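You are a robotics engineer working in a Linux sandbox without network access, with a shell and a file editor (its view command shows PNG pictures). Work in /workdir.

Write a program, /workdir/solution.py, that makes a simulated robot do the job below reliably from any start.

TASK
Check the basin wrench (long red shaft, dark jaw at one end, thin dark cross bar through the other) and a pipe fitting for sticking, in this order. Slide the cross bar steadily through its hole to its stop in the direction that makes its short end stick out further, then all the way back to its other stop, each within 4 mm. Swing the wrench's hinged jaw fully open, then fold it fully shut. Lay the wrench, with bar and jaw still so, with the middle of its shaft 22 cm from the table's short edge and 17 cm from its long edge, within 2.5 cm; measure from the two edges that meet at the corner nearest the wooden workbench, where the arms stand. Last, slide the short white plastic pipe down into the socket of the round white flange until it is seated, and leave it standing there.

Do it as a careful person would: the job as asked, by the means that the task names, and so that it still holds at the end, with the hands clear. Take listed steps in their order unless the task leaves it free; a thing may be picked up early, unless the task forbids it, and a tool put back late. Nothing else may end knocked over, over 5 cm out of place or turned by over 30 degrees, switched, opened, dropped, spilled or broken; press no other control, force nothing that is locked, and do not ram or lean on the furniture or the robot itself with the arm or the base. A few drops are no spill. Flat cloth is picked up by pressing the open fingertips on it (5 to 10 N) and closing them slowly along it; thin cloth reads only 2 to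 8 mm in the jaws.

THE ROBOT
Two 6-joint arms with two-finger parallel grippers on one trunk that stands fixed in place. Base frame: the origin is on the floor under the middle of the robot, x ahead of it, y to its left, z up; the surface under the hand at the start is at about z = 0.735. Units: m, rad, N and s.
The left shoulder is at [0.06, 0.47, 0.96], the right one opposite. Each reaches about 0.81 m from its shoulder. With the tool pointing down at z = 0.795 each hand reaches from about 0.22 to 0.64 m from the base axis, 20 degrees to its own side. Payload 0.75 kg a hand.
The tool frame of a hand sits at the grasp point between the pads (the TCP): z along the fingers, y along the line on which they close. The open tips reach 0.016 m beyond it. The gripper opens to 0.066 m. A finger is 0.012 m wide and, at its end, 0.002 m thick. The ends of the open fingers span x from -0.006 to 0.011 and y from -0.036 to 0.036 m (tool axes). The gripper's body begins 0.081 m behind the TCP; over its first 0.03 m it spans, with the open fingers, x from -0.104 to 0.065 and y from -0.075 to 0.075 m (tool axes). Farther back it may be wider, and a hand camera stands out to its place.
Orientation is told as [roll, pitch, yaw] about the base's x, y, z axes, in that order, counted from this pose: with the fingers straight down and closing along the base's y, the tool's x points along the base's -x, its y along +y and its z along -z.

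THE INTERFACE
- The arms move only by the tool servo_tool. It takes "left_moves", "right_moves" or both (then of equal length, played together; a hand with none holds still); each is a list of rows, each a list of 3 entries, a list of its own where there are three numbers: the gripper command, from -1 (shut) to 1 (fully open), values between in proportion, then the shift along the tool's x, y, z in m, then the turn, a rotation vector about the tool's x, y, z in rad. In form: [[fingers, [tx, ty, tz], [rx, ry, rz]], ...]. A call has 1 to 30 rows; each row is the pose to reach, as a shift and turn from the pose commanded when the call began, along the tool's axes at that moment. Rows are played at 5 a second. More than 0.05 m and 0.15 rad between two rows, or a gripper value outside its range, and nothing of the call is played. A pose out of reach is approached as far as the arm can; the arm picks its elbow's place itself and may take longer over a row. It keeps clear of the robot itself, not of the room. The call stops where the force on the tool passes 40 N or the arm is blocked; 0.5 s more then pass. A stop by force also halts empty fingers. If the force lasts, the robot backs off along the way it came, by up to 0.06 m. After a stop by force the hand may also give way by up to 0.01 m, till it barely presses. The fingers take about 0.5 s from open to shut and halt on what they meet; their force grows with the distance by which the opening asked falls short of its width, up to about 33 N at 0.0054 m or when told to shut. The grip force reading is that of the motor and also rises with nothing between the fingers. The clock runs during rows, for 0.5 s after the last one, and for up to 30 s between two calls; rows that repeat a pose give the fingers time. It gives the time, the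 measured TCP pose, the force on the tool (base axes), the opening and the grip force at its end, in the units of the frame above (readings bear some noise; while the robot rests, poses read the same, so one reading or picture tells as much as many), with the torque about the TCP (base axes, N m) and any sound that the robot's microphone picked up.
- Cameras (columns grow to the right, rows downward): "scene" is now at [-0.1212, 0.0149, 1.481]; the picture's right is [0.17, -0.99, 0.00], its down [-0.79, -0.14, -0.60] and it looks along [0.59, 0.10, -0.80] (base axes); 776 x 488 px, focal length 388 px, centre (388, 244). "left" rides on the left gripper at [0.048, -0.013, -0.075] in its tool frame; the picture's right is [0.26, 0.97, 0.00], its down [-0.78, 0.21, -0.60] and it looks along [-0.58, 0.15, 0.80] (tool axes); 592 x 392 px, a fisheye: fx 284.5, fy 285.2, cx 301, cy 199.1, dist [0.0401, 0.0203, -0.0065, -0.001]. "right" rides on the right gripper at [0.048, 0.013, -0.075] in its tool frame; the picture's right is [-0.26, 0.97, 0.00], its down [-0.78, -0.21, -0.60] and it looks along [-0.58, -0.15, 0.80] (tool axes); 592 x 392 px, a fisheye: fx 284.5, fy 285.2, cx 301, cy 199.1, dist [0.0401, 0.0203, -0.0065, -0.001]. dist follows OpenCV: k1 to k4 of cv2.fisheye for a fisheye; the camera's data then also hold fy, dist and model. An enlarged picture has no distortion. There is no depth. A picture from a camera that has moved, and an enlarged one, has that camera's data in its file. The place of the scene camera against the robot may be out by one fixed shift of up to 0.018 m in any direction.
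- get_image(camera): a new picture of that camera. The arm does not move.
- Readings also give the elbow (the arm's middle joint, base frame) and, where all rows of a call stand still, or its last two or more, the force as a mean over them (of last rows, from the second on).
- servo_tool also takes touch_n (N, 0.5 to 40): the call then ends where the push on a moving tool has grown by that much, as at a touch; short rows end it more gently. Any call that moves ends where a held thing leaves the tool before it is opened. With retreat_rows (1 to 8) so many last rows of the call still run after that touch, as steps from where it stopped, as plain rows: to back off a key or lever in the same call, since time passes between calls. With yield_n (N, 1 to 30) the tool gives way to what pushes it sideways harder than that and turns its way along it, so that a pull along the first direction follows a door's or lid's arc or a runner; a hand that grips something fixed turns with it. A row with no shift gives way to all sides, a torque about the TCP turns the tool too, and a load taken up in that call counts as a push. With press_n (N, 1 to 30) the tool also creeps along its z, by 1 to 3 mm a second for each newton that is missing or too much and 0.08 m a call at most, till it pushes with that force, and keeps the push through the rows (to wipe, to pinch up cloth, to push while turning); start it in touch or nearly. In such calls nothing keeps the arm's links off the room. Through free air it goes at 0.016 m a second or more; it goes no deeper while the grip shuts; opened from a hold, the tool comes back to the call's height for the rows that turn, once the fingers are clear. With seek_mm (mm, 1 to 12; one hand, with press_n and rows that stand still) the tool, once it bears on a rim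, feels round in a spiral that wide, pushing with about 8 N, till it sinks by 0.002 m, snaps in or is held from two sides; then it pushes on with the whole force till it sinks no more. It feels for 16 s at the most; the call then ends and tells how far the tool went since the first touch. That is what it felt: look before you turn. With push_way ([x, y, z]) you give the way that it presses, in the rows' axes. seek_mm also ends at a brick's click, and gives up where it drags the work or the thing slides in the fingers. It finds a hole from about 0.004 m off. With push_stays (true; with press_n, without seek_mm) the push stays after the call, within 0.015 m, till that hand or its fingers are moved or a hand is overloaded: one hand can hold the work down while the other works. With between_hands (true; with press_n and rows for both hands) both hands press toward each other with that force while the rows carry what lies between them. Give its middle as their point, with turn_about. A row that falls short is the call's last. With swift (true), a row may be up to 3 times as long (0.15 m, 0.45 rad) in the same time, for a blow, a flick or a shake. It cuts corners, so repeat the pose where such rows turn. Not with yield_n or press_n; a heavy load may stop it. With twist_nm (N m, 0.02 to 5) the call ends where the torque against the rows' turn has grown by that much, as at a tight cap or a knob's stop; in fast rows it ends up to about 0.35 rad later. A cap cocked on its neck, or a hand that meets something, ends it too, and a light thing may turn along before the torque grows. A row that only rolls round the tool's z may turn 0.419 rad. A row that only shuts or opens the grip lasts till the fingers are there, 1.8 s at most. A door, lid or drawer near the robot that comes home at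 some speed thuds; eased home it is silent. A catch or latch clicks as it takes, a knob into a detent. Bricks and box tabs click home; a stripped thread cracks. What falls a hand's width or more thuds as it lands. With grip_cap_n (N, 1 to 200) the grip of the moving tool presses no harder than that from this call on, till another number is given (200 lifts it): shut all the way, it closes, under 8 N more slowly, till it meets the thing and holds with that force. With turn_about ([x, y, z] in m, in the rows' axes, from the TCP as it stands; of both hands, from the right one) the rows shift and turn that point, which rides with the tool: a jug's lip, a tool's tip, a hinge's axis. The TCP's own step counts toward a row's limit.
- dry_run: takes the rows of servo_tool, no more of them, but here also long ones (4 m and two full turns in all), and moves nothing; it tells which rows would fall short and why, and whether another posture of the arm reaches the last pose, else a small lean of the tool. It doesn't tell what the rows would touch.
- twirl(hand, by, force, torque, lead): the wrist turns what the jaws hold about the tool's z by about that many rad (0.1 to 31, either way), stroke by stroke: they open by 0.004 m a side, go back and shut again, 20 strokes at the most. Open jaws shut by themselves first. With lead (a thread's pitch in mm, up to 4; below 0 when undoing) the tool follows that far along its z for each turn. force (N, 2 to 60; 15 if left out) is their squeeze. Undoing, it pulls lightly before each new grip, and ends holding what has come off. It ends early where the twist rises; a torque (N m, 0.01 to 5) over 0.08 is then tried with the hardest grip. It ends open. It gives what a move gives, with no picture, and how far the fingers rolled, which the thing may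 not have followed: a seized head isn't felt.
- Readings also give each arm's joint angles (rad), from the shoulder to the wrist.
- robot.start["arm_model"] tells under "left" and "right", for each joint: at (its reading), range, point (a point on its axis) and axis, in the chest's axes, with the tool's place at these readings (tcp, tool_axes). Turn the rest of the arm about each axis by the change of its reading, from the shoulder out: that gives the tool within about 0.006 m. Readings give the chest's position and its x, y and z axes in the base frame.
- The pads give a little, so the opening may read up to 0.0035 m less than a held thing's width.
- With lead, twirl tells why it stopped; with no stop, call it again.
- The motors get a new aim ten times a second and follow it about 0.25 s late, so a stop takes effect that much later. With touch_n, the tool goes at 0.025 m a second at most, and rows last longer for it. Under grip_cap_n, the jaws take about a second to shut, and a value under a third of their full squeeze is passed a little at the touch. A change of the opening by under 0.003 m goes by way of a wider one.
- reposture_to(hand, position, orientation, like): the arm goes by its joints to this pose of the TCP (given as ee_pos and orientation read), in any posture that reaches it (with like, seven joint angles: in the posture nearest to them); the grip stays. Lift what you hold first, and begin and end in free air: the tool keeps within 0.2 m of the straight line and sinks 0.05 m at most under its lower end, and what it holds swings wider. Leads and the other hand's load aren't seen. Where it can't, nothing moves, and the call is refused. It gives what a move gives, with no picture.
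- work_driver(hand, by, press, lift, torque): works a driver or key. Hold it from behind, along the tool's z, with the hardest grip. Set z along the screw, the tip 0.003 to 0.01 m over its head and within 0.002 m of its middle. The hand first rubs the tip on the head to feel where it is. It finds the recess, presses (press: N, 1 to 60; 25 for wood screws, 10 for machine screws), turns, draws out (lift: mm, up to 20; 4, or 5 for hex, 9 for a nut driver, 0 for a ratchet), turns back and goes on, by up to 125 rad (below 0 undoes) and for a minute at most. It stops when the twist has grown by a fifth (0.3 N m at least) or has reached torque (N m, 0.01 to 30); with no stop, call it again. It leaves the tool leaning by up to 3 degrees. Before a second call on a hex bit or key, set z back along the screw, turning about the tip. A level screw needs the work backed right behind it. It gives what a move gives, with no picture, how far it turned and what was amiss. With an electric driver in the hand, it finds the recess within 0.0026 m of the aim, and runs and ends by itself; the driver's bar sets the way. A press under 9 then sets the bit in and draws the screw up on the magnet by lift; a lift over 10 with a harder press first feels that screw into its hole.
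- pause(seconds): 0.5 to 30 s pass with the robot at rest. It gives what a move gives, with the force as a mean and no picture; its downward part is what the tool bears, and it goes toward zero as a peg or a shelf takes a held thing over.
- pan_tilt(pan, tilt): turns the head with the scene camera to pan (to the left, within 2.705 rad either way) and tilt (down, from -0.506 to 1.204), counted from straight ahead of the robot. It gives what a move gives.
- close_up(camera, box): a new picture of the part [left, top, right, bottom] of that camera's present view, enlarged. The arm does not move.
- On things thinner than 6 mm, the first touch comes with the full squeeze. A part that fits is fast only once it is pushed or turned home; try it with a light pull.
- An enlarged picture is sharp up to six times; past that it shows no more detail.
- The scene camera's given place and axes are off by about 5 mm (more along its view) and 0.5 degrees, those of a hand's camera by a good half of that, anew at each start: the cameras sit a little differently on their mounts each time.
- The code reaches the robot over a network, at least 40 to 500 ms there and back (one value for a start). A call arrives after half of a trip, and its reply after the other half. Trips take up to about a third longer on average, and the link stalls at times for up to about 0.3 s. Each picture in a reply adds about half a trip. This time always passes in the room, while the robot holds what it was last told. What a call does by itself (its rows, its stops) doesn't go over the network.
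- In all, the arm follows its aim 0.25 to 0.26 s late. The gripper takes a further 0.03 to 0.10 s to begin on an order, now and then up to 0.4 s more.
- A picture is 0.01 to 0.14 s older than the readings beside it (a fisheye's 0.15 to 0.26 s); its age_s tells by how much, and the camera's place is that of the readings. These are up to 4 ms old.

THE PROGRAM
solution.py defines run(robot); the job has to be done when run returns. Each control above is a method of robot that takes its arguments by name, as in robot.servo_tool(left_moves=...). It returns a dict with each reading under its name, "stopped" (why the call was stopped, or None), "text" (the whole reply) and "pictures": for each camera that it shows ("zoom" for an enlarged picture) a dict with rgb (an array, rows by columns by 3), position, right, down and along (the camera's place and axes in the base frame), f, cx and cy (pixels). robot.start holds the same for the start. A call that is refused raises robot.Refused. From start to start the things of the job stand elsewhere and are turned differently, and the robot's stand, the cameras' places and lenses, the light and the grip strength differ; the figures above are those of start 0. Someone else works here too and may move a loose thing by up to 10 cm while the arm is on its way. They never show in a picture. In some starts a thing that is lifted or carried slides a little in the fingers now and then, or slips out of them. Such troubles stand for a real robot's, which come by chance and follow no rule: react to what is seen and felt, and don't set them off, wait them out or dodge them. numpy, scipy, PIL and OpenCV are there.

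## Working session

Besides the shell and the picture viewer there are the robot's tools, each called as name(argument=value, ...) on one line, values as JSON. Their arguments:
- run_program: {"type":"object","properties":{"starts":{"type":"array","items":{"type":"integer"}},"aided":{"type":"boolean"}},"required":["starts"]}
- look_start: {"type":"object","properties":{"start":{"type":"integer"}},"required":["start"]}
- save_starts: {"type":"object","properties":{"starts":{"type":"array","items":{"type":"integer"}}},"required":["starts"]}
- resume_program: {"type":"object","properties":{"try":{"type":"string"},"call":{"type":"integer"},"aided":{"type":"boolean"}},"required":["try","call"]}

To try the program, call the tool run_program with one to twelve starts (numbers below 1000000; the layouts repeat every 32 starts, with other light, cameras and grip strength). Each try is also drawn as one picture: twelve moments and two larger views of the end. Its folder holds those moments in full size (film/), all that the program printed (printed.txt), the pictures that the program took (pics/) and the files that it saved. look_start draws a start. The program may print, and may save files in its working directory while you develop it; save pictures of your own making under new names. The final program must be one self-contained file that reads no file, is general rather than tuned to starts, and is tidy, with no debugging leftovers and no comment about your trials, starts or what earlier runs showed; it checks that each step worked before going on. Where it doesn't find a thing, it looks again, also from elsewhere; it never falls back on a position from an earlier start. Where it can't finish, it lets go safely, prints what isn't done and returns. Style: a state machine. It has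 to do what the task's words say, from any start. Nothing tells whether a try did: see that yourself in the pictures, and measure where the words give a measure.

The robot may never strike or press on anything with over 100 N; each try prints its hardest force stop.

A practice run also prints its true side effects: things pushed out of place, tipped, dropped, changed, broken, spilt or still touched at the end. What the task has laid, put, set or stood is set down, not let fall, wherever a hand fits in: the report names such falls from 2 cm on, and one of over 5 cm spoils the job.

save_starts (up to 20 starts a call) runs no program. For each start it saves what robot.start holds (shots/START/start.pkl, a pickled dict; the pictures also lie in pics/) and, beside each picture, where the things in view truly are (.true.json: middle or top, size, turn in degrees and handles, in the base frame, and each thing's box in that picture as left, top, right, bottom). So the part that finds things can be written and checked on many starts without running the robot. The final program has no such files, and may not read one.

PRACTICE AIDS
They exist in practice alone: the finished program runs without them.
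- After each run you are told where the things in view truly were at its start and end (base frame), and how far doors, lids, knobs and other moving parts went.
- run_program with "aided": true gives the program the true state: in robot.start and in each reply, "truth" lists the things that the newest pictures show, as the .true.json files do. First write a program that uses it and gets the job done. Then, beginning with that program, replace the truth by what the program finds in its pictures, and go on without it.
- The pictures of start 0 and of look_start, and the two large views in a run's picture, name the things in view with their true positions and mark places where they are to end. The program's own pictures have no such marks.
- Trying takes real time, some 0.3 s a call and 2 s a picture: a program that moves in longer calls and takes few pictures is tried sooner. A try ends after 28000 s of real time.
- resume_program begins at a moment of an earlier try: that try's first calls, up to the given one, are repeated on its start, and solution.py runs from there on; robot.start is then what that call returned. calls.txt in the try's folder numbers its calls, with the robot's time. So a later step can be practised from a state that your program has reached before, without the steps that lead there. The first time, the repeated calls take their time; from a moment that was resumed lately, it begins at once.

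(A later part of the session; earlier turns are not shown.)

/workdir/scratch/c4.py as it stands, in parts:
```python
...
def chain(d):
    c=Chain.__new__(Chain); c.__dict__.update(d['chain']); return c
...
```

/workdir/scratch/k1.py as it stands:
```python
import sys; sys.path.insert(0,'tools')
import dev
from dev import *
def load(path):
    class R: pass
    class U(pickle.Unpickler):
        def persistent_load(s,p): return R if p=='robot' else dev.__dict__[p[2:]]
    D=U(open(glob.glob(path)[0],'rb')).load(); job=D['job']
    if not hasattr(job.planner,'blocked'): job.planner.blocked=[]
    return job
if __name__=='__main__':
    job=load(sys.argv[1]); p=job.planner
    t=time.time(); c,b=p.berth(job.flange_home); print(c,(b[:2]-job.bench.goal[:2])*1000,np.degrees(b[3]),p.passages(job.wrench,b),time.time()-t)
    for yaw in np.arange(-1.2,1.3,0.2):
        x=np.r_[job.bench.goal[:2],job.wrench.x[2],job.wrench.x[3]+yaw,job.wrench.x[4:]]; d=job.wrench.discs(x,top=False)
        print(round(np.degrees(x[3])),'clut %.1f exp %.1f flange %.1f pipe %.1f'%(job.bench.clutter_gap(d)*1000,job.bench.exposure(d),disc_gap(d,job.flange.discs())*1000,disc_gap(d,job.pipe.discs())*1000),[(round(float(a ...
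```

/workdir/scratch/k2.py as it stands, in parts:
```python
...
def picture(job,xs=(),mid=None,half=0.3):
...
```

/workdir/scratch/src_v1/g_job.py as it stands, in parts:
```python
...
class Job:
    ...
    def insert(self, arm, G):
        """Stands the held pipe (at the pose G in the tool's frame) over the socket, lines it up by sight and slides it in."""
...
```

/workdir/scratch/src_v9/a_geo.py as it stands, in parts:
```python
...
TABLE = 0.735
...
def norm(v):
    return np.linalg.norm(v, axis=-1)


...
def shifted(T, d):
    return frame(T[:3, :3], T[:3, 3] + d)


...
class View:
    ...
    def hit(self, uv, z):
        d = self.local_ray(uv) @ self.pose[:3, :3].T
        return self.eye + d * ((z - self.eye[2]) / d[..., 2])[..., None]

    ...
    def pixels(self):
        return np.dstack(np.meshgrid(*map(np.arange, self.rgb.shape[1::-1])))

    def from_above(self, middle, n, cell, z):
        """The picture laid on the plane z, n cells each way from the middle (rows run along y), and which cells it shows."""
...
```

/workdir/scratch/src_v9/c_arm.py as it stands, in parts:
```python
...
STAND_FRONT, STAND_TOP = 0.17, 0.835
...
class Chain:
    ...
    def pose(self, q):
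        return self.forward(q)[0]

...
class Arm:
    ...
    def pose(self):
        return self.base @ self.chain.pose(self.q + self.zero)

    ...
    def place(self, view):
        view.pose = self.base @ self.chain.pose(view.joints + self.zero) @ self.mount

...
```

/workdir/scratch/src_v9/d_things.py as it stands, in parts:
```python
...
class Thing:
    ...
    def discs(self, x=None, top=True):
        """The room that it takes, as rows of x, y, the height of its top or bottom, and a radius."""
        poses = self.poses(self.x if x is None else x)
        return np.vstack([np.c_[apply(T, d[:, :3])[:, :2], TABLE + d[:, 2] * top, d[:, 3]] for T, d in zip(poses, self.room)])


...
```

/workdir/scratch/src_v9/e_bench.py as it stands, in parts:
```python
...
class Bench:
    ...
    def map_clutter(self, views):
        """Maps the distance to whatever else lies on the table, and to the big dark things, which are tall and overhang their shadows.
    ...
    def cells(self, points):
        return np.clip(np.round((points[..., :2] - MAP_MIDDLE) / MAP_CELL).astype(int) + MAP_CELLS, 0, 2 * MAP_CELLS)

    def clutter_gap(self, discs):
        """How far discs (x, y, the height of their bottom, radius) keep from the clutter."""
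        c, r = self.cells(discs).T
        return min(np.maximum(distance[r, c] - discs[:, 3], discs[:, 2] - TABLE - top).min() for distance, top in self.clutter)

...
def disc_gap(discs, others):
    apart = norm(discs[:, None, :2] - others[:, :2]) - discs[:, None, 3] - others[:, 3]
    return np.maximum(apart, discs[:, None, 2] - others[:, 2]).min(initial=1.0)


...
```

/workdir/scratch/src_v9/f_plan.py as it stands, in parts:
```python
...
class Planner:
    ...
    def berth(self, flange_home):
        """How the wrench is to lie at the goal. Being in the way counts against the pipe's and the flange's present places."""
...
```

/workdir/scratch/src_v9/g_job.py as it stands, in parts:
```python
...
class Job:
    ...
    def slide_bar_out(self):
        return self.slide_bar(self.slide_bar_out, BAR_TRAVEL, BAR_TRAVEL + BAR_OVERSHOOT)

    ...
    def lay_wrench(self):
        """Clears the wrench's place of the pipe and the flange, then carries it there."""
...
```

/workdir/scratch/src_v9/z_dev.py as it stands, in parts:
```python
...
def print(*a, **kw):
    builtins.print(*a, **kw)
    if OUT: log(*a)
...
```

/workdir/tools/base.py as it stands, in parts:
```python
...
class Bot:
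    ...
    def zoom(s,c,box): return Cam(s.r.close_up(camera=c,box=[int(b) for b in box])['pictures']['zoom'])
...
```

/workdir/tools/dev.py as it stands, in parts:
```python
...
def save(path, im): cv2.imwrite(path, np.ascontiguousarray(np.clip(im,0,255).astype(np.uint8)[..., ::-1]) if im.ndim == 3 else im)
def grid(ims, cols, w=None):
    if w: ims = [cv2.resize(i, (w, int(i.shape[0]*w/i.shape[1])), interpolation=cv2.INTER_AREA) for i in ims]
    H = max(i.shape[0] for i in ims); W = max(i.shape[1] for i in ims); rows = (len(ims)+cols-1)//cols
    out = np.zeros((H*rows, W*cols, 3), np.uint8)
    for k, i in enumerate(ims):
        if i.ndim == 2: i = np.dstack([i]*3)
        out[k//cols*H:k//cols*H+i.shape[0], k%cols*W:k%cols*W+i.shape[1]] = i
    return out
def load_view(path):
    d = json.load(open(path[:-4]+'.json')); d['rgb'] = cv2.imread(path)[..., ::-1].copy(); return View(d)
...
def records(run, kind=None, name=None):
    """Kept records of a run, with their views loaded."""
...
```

```bash
cd /workdir && cat > scratch/k5.py <<'E'
import sys; sys.path.insert(0,'tools'); sys.path.insert(0,'scratch')
from k2 import *
def loadD(path):
    class R: pass
    class U(pickle.Unpickler):
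        def persistent_load(s,p): return R if p=='robot' else dev.__dict__[p[2:]]
    return U(open(path,'rb')).load()
def marks_true(S):
    P={}
    def d(t,a=0): y=np.radians(t['yaw'])+a; return np.array([np.cos(y),np.sin(y)])
    if 'large screwdriver' in S: t=S['large screwdriver']; P['sd tip']=t['centre'][:2]+d(t)*0.112; P['sd mid']=t['centre'][:2]+d(t)*0.06
    if 'spline roller' in S: t=S['spline roller']; P['roller']=t['centre'][:2]-d(t)*0.0955-d(t)*0.003
    if 'midget wrench pouch' in S:
        t=S['midget wrench pouch']
        for k,s in enumerate((1,-1)): P['pouch%d'%k]=t['centre'][:2]-d(t)*0.061+d(t,np.pi/2)*0.032*s
    if 'bagged supply tube' in S:
        t=S['bagged supply tube']
        for k,s in enumerate((-0.1,0,0.15)): P['bag%d'%k]=t['centre'][:2]+d(t)*s-d(t,np.pi/2)*0.029
    return P
def to_scene(job,S,p):
    t=S['basin wrench']; w=job.wrench.x
    return p+(w[:2]-t['centre'][:2])
if __name__=='__main__':
  rows=[]
  for run in sorted(glob.glob('runs/05[457]_*')+glob.glob('runs/04[68]_*')):
    f=sorted(glob.glob(run+'/ck_*slide_bar_out.pkl'))
    if not f: continue
    D=loadD(f[0]); job,S=D['job'],D['seen']; b=job.bench
    out={}
    for n,p in marks_true(S).items():
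        c,r=b.cells(to_scene(job,S,p)); out[n]=b.clutter[0][0][r,c]*1000
    rows.append(out); print(run[5:],((job.wrench.x[:2]-S['basin wrench']['centre'][:2])*1000).round(),{k:round(float(v)) for k,v in out.items()}, S.get('spline roller',{}).get('tilt'))
  for k in rows[0]: v=[r[k] for r in rows if k in r]; print(k,np.percentile(v,[5,50,95]).round(1))
E
python3 scratch/k5.py | cut -c1-200
```

```text
046_start101 [1. 3.] {'sd tip': -3, 'sd mid': -3, 'roller': -5, 'pouch0': 12, 'pouch1': -3, 'bag0': 21, 'bag1': 27, 'bag2': 5} 40
046_start124 [10. -1.] {'roller': -8, 'pouch0': -1, 'pouch1': -1, 'bag0': 28, 'bag1': 35, 'bag2': 9} 40
046_start133 [-1.  8.] {'sd tip': -3, 'sd mid': -1, 'roller': -8, 'pouch0': 9, 'pouch1': -1, 'bag0': 21, 'bag1': 29, 'bag2': 5} 40
046_start156 [8. 8.] {'roller': -7, 'pouch0': 1, 'pouch1': -1, 'bag0': 16, 'bag1': 32, 'bag2': 7} 40
046_start79 [10.  3.] {'sd tip': -3, 'sd mid': -1, 'roller': -5, 'pouch0': 1, 'pouch1': -1, 'bag0': 20, 'bag1': 23, 'bag2': 5} 40
046_start80 [5. 0.] {'sd tip': 1, 'sd mid': 0, 'roller': -6, 'pouch0': 9, 'pouch1': -1, 'bag0': 18, 'bag1': 23, 'bag2': 11} 40
046_start88 [2. 8.] {'sd tip': 11, 'sd mid': -3, 'roller': -5, 'pouch0': 1, 'pouch1': -3, 'bag0': 19, 'bag1': 23, 'bag2': 1} 40
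046_start92 [ 4. -5.] {'roller': -3, 'pouch0': 7, 'pouch1': 5, 'bag0': 18, 'bag1': 27, 'bag2': 9} 40
046_start95 [-3.  1.] {'sd tip': 6, 'sd mid': -1, 'roller': -6, 'pouch0': 11, 'pouch1': -1, 'bag0': 18, 'bag1': 23, 'bag2': 7} 40
048_start100 [5. 4.] {'sd tip': -1, 'sd mid': -1, 'roller': -3, 'pouch0': 1, 'pouch1': -3, 'bag0': 20, 'bag1': 23, 'bag2': 5} 40
048_start101 [1. 3.] {'sd tip': -3, 'sd mid': -1, 'roller': -5, 'pouch0': 12, 'pouch1': -3, 'bag0': 21, 'bag1': 27, 'bag2': 5} 40
048_start102 [-4. -6.] {'sd tip': -3, 'sd mid': -4, 'roller': -7, 'pouch0': 1, 'pouch1': -4, 'bag0': 22, 'bag1': 24, 'bag2': 6} 40
048_start103 [13.  6.] {'sd tip': -1, 'sd mid': -1, 'roller': -5, 'pouch0': 1, 'pouch1': -3, 'bag0': 16, 'bag1': 22, 'bag2': 5} 40
048_start124 [10. -1.] {'roller': -7, 'pouch0': -1, 'pouch1': -1, 'bag0': 28, 'bag1': 34, 'bag2': 7} 40
048_start156 [8. 8.] {'roller': -7, 'pouch0': 1, 'pouch1': -1, 'bag0': 16, 'bag1': 31, 'bag2': 7} 40
048_start165 [-12.   9.] {'sd tip': -1, 'sd mid': 0, 'roller': -5, 'pouch0': 11, 'pouch1': -1, 'bag0': 20, 'bag1': 29, 'bag2': 1} 40
048_start188 [-0.  6.] {'roller': -6, 'pouch0': 1, 'pouch1': -1, 'bag0': 19, 'bag1': 33, 'bag2': 7} 40
048_start80 [5. 0.] {'sd tip': 1, 'sd mid': 0, 'roller': -6, 'pouch0': 9, 'pouch1': -3, 'bag0': 19, 'bag1': 23, 'bag2': 11} 40
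048_start97 [ 2. -0.] {'sd tip': -1, 'sd mid': -1, 'roller': -7, 'pouch0': 1, 'pouch1': -3, 'bag0': 17, 'bag1': 24, 'bag2': 5} 40
048_start98 [3. 5.] {'sd tip': 5, 'sd mid': -1, 'roller': -7, 'pouch0': 1, 'pouch1': -3, 'bag0': 19, 'bag1': 24, 'bag2': 5} 40
048_start99 [13. -4.] {'sd tip': -3, 'sd mid': -3, 'roller': -7, 'pouch0': 1, 'pouch1': -5, 'bag0': 17, 'bag1': 23, 'bag2': 5} 40
054_start200 [ -5. -13.] {'sd tip': -3, 'sd mid': -1, 'roller': -7, 'pouch0': 0, 'pouch1': -3, 'bag0': 19, 'bag1': 24, 'bag2': 5} 40
054_start207 [-13.   1.] {'sd tip': -3, 'sd mid': -1, 'roller': -5, 'pouch0': 6, 'pouch1': -1, 'bag0': 19, 'bag1': 25, 'bag2': 7} 40
054_start212 [12.  9.] {'sd tip': 6, 'sd mid': -1, 'roller': -7, 'pouch0': 1, 'pouch1': -3, 'bag0': 17, 'bag1': 22, 'bag2': -1} 40
054_start213 [6. 6.] {'sd tip': -1, 'sd mid': -1, 'roller': -5, 'pouch0': 1, 'pouch1': -1, 'bag0': 17, 'bag1': 23, 'bag2': 11} 40
054_start214 [10.  5.] {'sd tip': -3, 'sd mid': -3, 'roller': -5, 'pouch0': 5, 'pouch1': -1, 'bag0': 21, 'bag1': 23, 'bag2': 7} 40
054_start215 [ 7. -5.] {'sd tip': -3, 'sd mid': -1, 'roller': -5, 'pouch0': 11, 'pouch1': -3, 'bag0': 16, 'bag1': 21, 'bag2': -1} 40
054_start216 [ 0. 10.] {'sd tip': 11, 'sd mid': -3, 'roller': -8, 'pouch0': 0, 'pouch1': -3, 'bag0': 17, 'bag1': 21, 'bag2': 7} 40
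054_start217 [-1. -9.] {'sd tip': -1, 'sd mid': -3, 'roller': -7, 'pouch0': 12, 'pouch1': -3, 'bag0': 19, 'bag1': 23, 'bag2': 5} 40
054_start218 [ 4. -4.] {'sd tip': -3, 'sd mid': -3, 'roller': -5, 'pouch0': 5, 'pouch1': -3, 'bag0': 19, 'bag1': 23, 'bag2': 1} 40
054_start219 [-6. -2.] {'sd tip': 27, 'sd mid': -3, 'roller': -5, 'pouch0': 7, 'pouch1': -4, 'bag0': 19, 'bag1': 24, 'bag2': 1} 40
054_start220 [ 2. 10.] {'roller': -3, 'pouch0': 1, 'pouch1': 1, 'bag0': 18, 'bag1': 33, 'bag2': 9} 40
054_start221 [-4.  2.] {'sd tip': -3, 'sd mid': -1, 'roller': -5, 'pouch0': 1, 'pouch1': -3, 'bag0': 17, 'bag1': 21, 'bag2': 5} 40
055_start222 [ 4. 13.] {'sd tip': -3, 'sd mid': -1, 'roller': -5, 'pouch0': 9, 'pouch1': -3, 'bag0': 19, 'bag1': 24, 'bag2': 9} 40
055_start223 [-7.  7.] {'sd tip': 7, 'sd mid': -3, 'roller': -6, 'pouch0': 7, 'pouch1': -1, 'bag0': 17, 'bag1': 23, 'bag2': -1} 40
055_start224 [12.  4.] {'sd tip': -3, 'sd mid': -1, 'roller': -3, 'pouch0': 10, 'pouch1': -1, 'bag0': 17, 'bag1': 23, 'bag2': 7} 40
055_start225 [1. 6.] {'sd tip': 1, 'sd mid': -1, 'roller': -6, 'pouch0': 0, 'pouch1': -1, 'bag0': 18, 'bag1': 24, 'bag2': 1} 40
055_start226 [10.  4.] {'sd tip': 0, 'sd mid': 0, 'roller': -5, 'pouch0': 5, 'pouch1': 1, 'bag0': 19, 'bag1': 26, 'bag2': 1} 40
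055_start227 [-1.  2.] {'sd tip': -3, 'sd mid': -3, 'roller': -7, 'pouch0': 0, 'pouch1': -5, 'bag0': 17, 'bag1': 21, 'bag2': 7} 40
055_start228 [ 3. -0.] {'sd tip': -3, 'sd mid': -3, 'roller': -1, 'pouch0': 1, 'pouch1': -9, 'bag0': 18, 'bag1': 23, 'bag2': -1} 40
055_start229 [6. 4.] {'sd tip': -3, 'sd mid': -1, 'roller': -6, 'pouch0': 11, 'pouch1': -3, 'bag0': 22, 'bag1': 29, 'bag2': 5} 40
055_start230 [ 5. -2.] {'sd tip': -3, 'sd mid': -3, 'roller': -7, 'pouch0': 5, 'pouch1': -5, 'bag0': 23, 'bag1': 23, 'bag2': 7} 40
055_start231 [ 2. 17.] {'sd tip': -1, 'sd mid': -1, 'roller': -5, 'pouch0': 1, 'pouch1': -1, 'bag0': 17, 'bag1': 23, 'bag2': 5} 40
055_start232 [15.  2.] {'sd tip': -1, 'sd mid': -1, 'roller': -5, 'pouch0': 5, 'pouch1': -3, 'bag0': 17, 'bag1': 21, 'bag2': 1} 40
055_start252 [-3. 14.] {'roller': -7, 'pouch0': 1, 'pouch1': -3, 'bag0': 16, 'bag1': 32, 'bag2': 7} 40
057_start241 [-5. -1.] {'sd tip': -3, 'sd mid': -1, 'roller': -5, 'pouch0': 7, 'pouch1': -3, 'bag0': 16, 'bag1': 22, 'bag2': 5} 40
sd tip [-3.  -2.  11.4]
sd mid [-3.1 -1.4  0.2]
roller [-7.7 -5.6 -3.1]
pouch0 [ 0.2  1.  11.7]
pouch1 [-5.  -2.8  0.5]
bag0 [15.8 18.4 22.4]
bag1 [21.4 23.4 33. ]
bag2 [-1.   5.  10.5]
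```

```bash
cd /workdir && for r in runs/04[4568]_* runs/05[0457]_*; do [ -f $r/out.txt ] && grep -h "^== check_wrench" $r/out.txt | awk -v r=$(basename $r) -F'|' '{printf "%s:%s/%s ", r, $2*1000, $3+0}'; done | fold -w 220; echo; cat > scratch/k6.py <<'E'
import sys; sys.path.insert(0,'tools'); sys.path.insert(0,'scratch')
from k5 import *
import dev
dev.log=lambda *a: None
for f in sorted(glob.glob('runs/05[457]_*/ck_*lay_wrench.pkl')):
    D=loadD(f); job=D['job']; b=job.bench
    c,x=job.planner.berth(job.flange_home)
    d=job.wrench.discs(x,top=False)
    print(f[5:],round(c,2),((x[:2]-b.goal[:2])*1000).round(),round(np.degrees(x[3])),'clut %.1f flange %.1f'%(b.clutter_gap(d)*1000,disc_gap(d,job.flange.discs())*1000),flush=True)
E
python3 scratch/k6.py
```

```text
044_start19:0/0 044_start19:0.4/0 044_start20:0.2/0 044_start21:0.5/0 044_start23:0/0 044_start26:0.2/0 044_start27:0.2/0 044_start29:0.1/0 044_start30:0.4/0 045_start64:0.4/0.1 045_start65:0/0.1 045_start69:0.6/0 045_st
art70:0.1/0 045_start72:0.5/0.3 045_start73:0.4/0 045_start74:0.5/0 045_start76:0.4/0 045_start77:0/0 045_start78:0.1/0 045_start89:0/0 045_start92:1.2/1.7 046_start101:0.2/2.3 046_start124:0.1/0 046_start133:0/0 046_sta
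rt156:0.7/3.7 046_start79:0.1/0.1 046_start80:0.1/0 046_start88:0/0.1 046_start92:0.2/2.2 046_start95:0.2/0 048_start100:0.6/0 048_start101:0/0 048_start102:0.2/0 048_start103:0/0.1 048_start124:0.2/0 048_start156:0/1.8 
048_start165:0.3/0 048_start188:0.7/0.1 048_start80:0.5/0 048_start97:0/0.1 048_start98:0.4/0 048_start99:0/0 050_start200:0.2/0 050_start206:0/0 054_start200:0.3/0 054_start207:0/0.1 054_start212:0/0 054_start213:0.3/0 
054_start214:0.1/0 054_start215:0.7/0.1 054_start216:0/0 054_start217:0.3/0 054_start218:0.7/0 054_start219:0/0.3 054_start220:0.1/3.5 054_start220:0.1/0 054_start221:0.6/0.1 055_start222:0.4/0 055_start223:0/0 055_start
224:0.5/0.8 055_start225:0.1/0 055_start226:0.5/0 055_start227:1.7/0.1 055_start228:0.1/0 055_start229:0.2/2 055_start230:0.6/0 055_start231:0.1/0 055_start232:0.2/0.2 055_start252:0.2/0.2 057_start241:0/5.1 057_start241
:0.3/7.4 057_start241:1.1/2.6 
054_start200/ck_101_lay_wrench.pkl 0.98 [-4.  4.] 59 clut 28.2 flange 5.8
054_start207/ck_118_lay_wrench.pkl 1.88 [-8.  0.] 105 clut 23.4 flange 6.2
054_start212/ck_118_lay_wrench.pkl 1.23 [0. 0.] 12 clut 5.0 flange 42.9
054_start213/ck_124_lay_wrench.pkl 2.4 [-4.  0.] 59 clut 21.8 flange 7.2
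054_start214/ck_101_lay_wrench.pkl 2.29 [0. 0.] 11 clut 7.4 flange -6.0
054_start215/ck_101_lay_wrench.pkl 1.88 [0. 0.] 68 clut 41.0 flange 40.1
054_start216/ck_102_lay_wrench.pkl 2.01 [0. 0.] 67 clut 39.4 flange -6.0
054_start216/ck_114_lay_wrench.pkl 1.16 [0. 0.] 9 clut 9.0 flange 17.5
054_start217/ck_100_lay_wrench.pkl 0.84 [0. 8.] 48 clut 7.0 flange 34.5
054_start218/ck_120_lay_wrench.pkl 2.27 [0. 0.] 61 clut 25.4 flange 17.3
054_start219/ck_105_lay_wrench.pkl 0.76 [0. 0.] 59 clut 23.8 flange 54.0
054_start220/ck_087_lay_wrench.pkl 1.59 [-8.  0.] 76 clut 7.4 flange 5.2
054_start220/ck_132_lay_wrench.pkl 0.76 [-8.  0.] 76 clut 23.8 flange 5.1
054_start221/ck_113_lay_wrench.pkl 3.61 [ 0. 12.] 49 clut 11.0 flange 5.7
055_start222/ck_131_lay_wrench.pkl 0.25 [0. 4.] 49 clut 5.4 flange 30.3
055_start222/ck_154_lay_wrench.pkl 0.76 [0. 4.] 49 clut 7.8 flange 29.9
055_start223/ck_133_lay_wrench.pkl 0.66 [0. 0.] 58 clut 21.0 flange 34.8
055_start224/ck_102_lay_wrench.pkl 2.13 [0. 0.] 113 clut 17.8 flange 28.9
055_start225/ck_100_lay_wrench.pkl 2.3 [-4.  0.] 58 clut 14.6 flange -6.0
055_start226/ck_100_lay_wrench.pkl 2.53 [-4.  4.] 58 clut 9.4 flange -6.0
055_start227/ck_102_lay_wrench.pkl 3.61 [-12.   0.] 103 clut 20.6 flange -6.0
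055_start227/ck_112_lay_wrench.pkl 1.32 [ 0. -4.] 12 clut 7.0 flange 19.2
055_start227/ck_136_lay_wrench.pkl 1.53 [0. 4.] 39 clut 13.0 flange 9.2
055_start228/ck_101_lay_wrench.pkl 0.71 [0. 0.] 59 clut 23.4 flange 8.0
055_start229/ck_101_lay_wrench.pkl 2.05 [0. 0.] 83 clut 11.0 flange 9.8
055_start230/ck_100_lay_wrench.pkl 1.74 [-4.  4.] 71 clut 54.2 flange 6.0
055_start231/ck_101_lay_wrench.pkl 2.42 [-4.  4.] 70 clut 50.2 flange -6.0
055_start232/ck_117_lay_wrench.pkl 1.3 [-8.  4.] 60 clut 31.0 flange 6.0
055_start252/ck_108_lay_wrench.pkl 1.1 [8. 8.] 1 clut 9.8 flange 13.7
057_start241/ck_103_lay_wrench.pkl 2.54 [0. 8.] 46 clut 3.0 flange -6.0
057_start241/ck_172_lay_wrench.pkl 1.8 [0. 8.] 44 clut 7.0 flange 12.3
057_start241/ck_236_lay_wrench.pkl 1.47 [0. 4.] 42 clut 9.0 flange 8.8
```

```bash
cd /workdir && cat > scratch/k7.py <<'E'
import sys; sys.path.insert(0,'tools'); sys.path.insert(0,'scratch')
from k5 import *
def cal_views(run,job):
    out=[]
    rs=[r for r in records(run,'track') if len(r['views'])>=6]
    for arm in job.planner.arms:
        for r in rs:
            v=r['views'][0]
            if norm((arm.chain.pose(v.joints)@arm.told_mount-v.told)[:3,3])<0.003:
                for v in r['views']: arm.place(v)
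                out+=r['views']; break
    return out
if __name__=='__main__':
    run=sys.argv[1]
    D=loadD(sorted(glob.glob(f'runs/{run}*/ck_*slide_bar_out.pkl'))[0]); job=D['job']; b=job.bench
    V=cal_views(run,job); print(len(V))
    mid=np.array([0.5,0.08]); n=220; cell=0.001
    ims=[]
    for h in (0.0,0.008,0.016):
        st=[]
        for v in V:
            rgb,shown=v.from_above(mid,n,cell,TABLE+h); rgb=rgb*(200/v.white); rgb=rgb.astype(np.float32); rgb[~shown]=np.nan; st.append(rgb)
        st=np.array(st)
        for im in (np.nanmedian(st,0),np.nanpercentile(st,85,0)):
            im=np.nan_to_num(im).clip(0,255).astype(np.uint8).copy()
            s=np.arange(-n,n+1)*cell; P=np.dstack(np.meshgrid(s,s))+mid; c,r=np.moveaxis(b.cells(P),-1,0)
            m=(b.clutter[0][0][r,c]<0).astype(np.uint8)
            cv2.drawContours(im,cv2.findContours(m,cv2.RETR_LIST,cv2.CHAIN_APPROX_NONE)[0],-1,(0,0,255),1)
            ims.append(im[::-1])
    save('scratch/o.png',grid([cv2.resize(i,None,fx=1.4,fy=1.4) for i in ims[::2]+ims[1::2]],3))
E
python3 scratch/k7.py 057_start241 2>&1 | tail -3; grep -n "def from_above" -A14 src/a_geo.py; grep -n "def whiteness" -A8 src/a_geo.py
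```

```text
16
173:    def from_above(self, middle, n, cell, z):
174-        """The picture laid on the plane z, n cells each way from the middle (rows run along y), and which cells it shows."""
175-        s = np.arange(-n, n + 1) * cell
176-        x, y = np.meshgrid(middle[0] + s, middle[1] + s)
177-        points = np.dstack([x, y, np.full(x.shape, z)])
178-        uv = np.clip(self.project(points), -9999, 9999).astype(np.float32)
179-        smooth = cv2.GaussianBlur(self.rgb, (0, 0), max(0.3, 0.3 * cell * self.f / norm(points[n, n] - self.eye)))
180-        return cv2.remap(smooth, uv[..., 0], uv[..., 1], cv2.INTER_LINEAR, borderMode=cv2.BORDER_REPLICATE), self.shows(points)
181-
182-
117:def whiteness(rgb):
118-    """The colour of the lit table: that of a picture's bright parts."""
119-    colours = rgb[::4, ::4].reshape(-1, 3)
120-    return np.median(colours[colours.min(1) >= np.percentile(colours.min(1), 92)], 0)
121-
122-
123-class View:
124-    """An enlarged (undistorted) picture with its camera."""
125-
```

View /workdir/scratch/o.png

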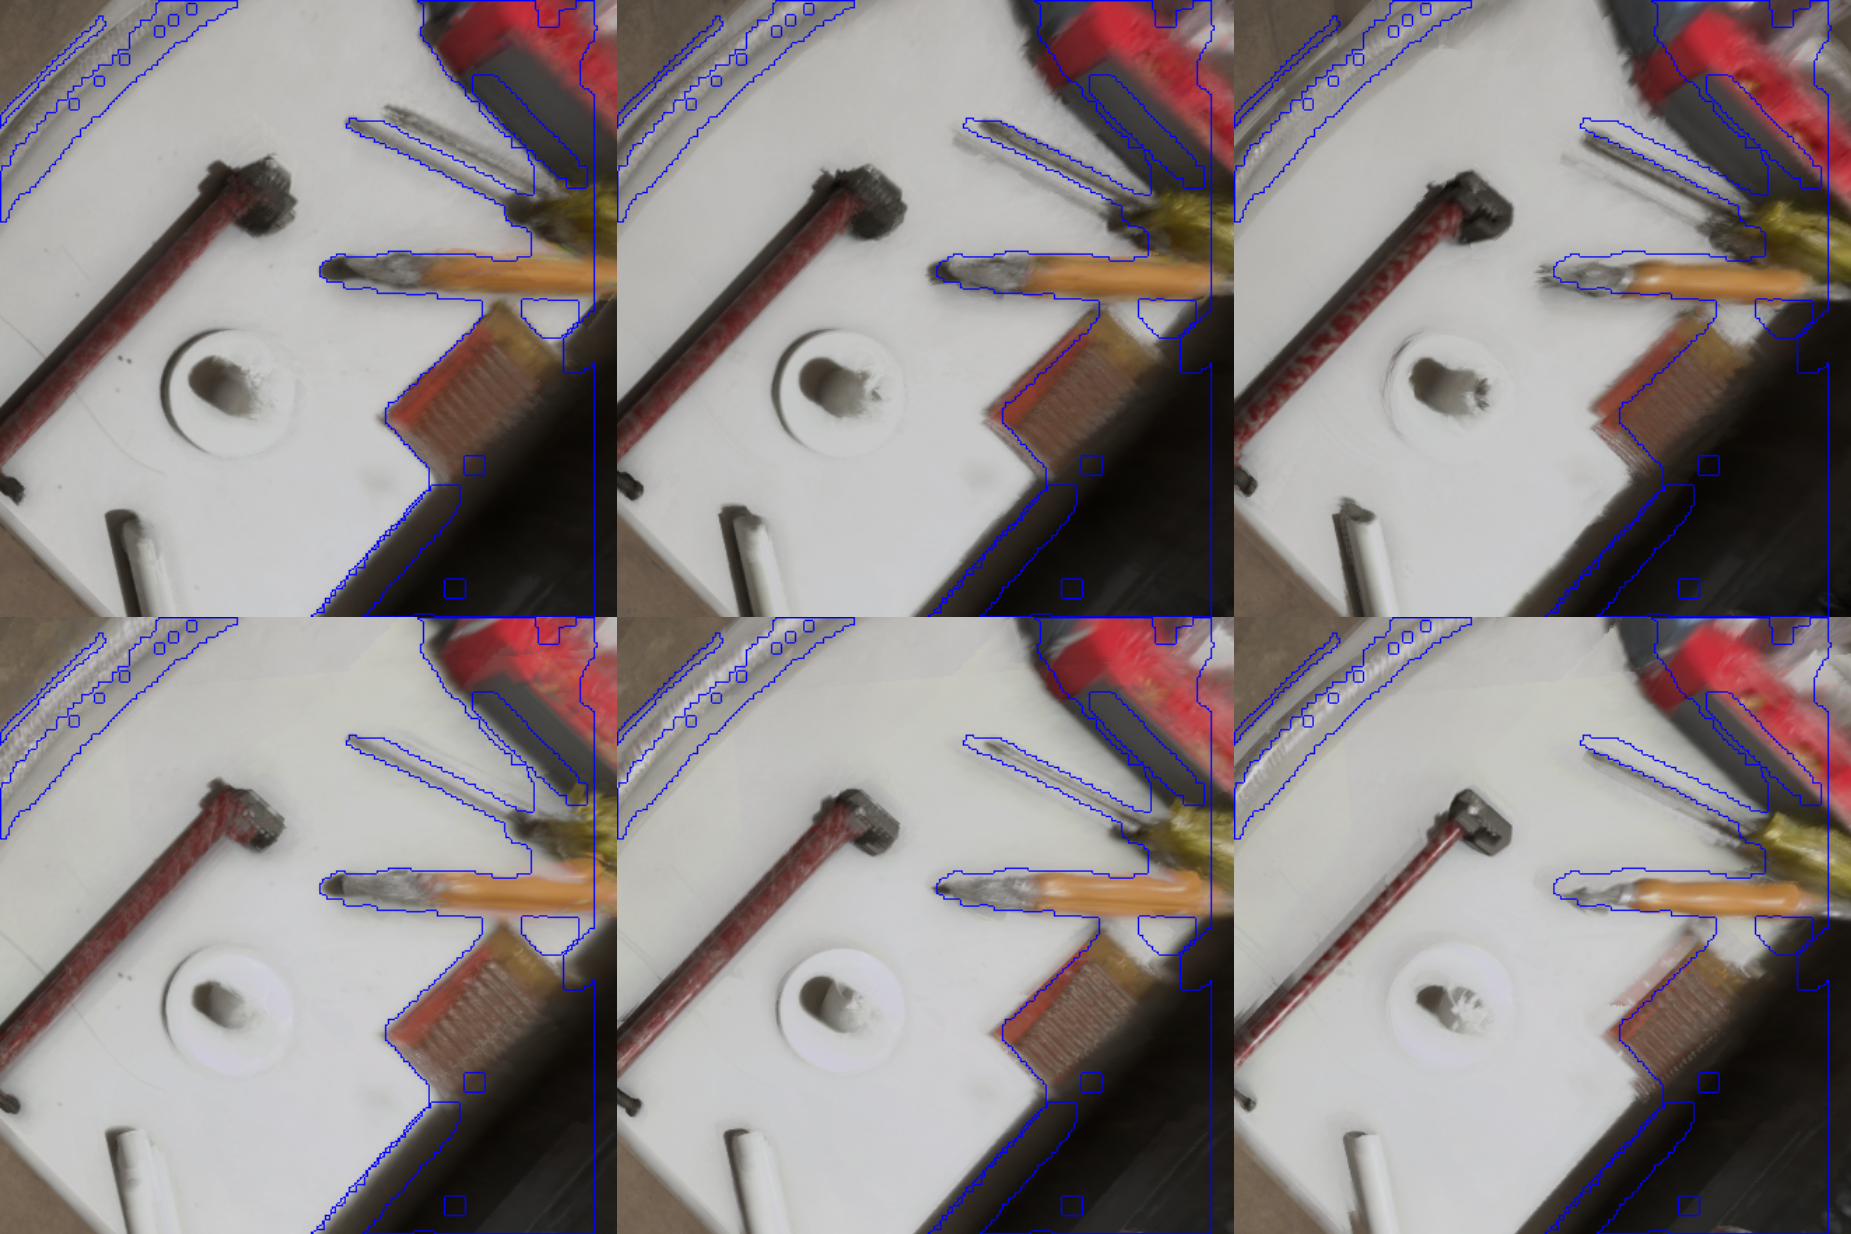

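```bash
cd /workdir && cat > scratch/k8.py <<'E'
import sys; sys.path.insert(0,'tools'); sys.path.insert(0,'scratch')
from k5 import *
import dev
def triples(run):
    ps=sorted(glob.glob(run+'/pics/*zoom.png')); js=[json.load(open(p[:-4]+'.json')) for p in ps]
    sc=[j['position'][2]>1.3 for j in js]; out=[]; i=0
    while i<len(ps)-2:
        if all(sc[i:i+3]) and all(700<js[i+k]['f']<1400 for k in range(3)) and js[i+1]['cx']<js[i]['cx']-200 and js[i+2]['cx']>js[i]['cx']+200:
            out.append(ps[i:i+3]); i+=3
        else: i+=1
    return out
def scene(b,p):
    v=load_view(p); v.pose=shifted(v.told,Z*b.lift); v.blind=v.hit(v.pixels(),STAND_TOP)[...,0]<STAND_FRONT+0.005; return v
def surveys(run):
    """(tiles, checkpoint after) for each survey"""
    cks=sorted(glob.glob(run+'/ck_*.pkl')); T=triples(run)
    after=[cks[i+1] for i,c in enumerate(cks[:-1]) if c.endswith('survey.pkl')]
    return list(zip(T[-len(after):],after))
if __name__=='__main__':
    ims=[]
    for a in sys.argv[1:]:
        run=glob.glob(f'runs/{a}')[0]; S=surveys(run); print(run,len(triples(run)),len(S))
        ps,ck=S[0]; job=loadD(ck)['job']; b=job.bench
        b.low=None
        tiles=[scene(b,p) for p in ps]; b.map_clutter(tiles); b.whole=tiles[0]
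        ims.append(picture(job,[],mid=b.goal[:2]+[0.05,0.05],half=0.2))
    save('scratch/o.png',grid(ims,3))
E
python3 scratch/k8.py 054_start219 054_start216 054_start212 055_start223 046_start88 048_start98
```

```text
runs/054_start219 3 2
runs/054_start216 4 3
runs/054_start212 3 2
runs/055_start223 4 3
runs/046_start88 3 2
runs/048_start98 3 2
```

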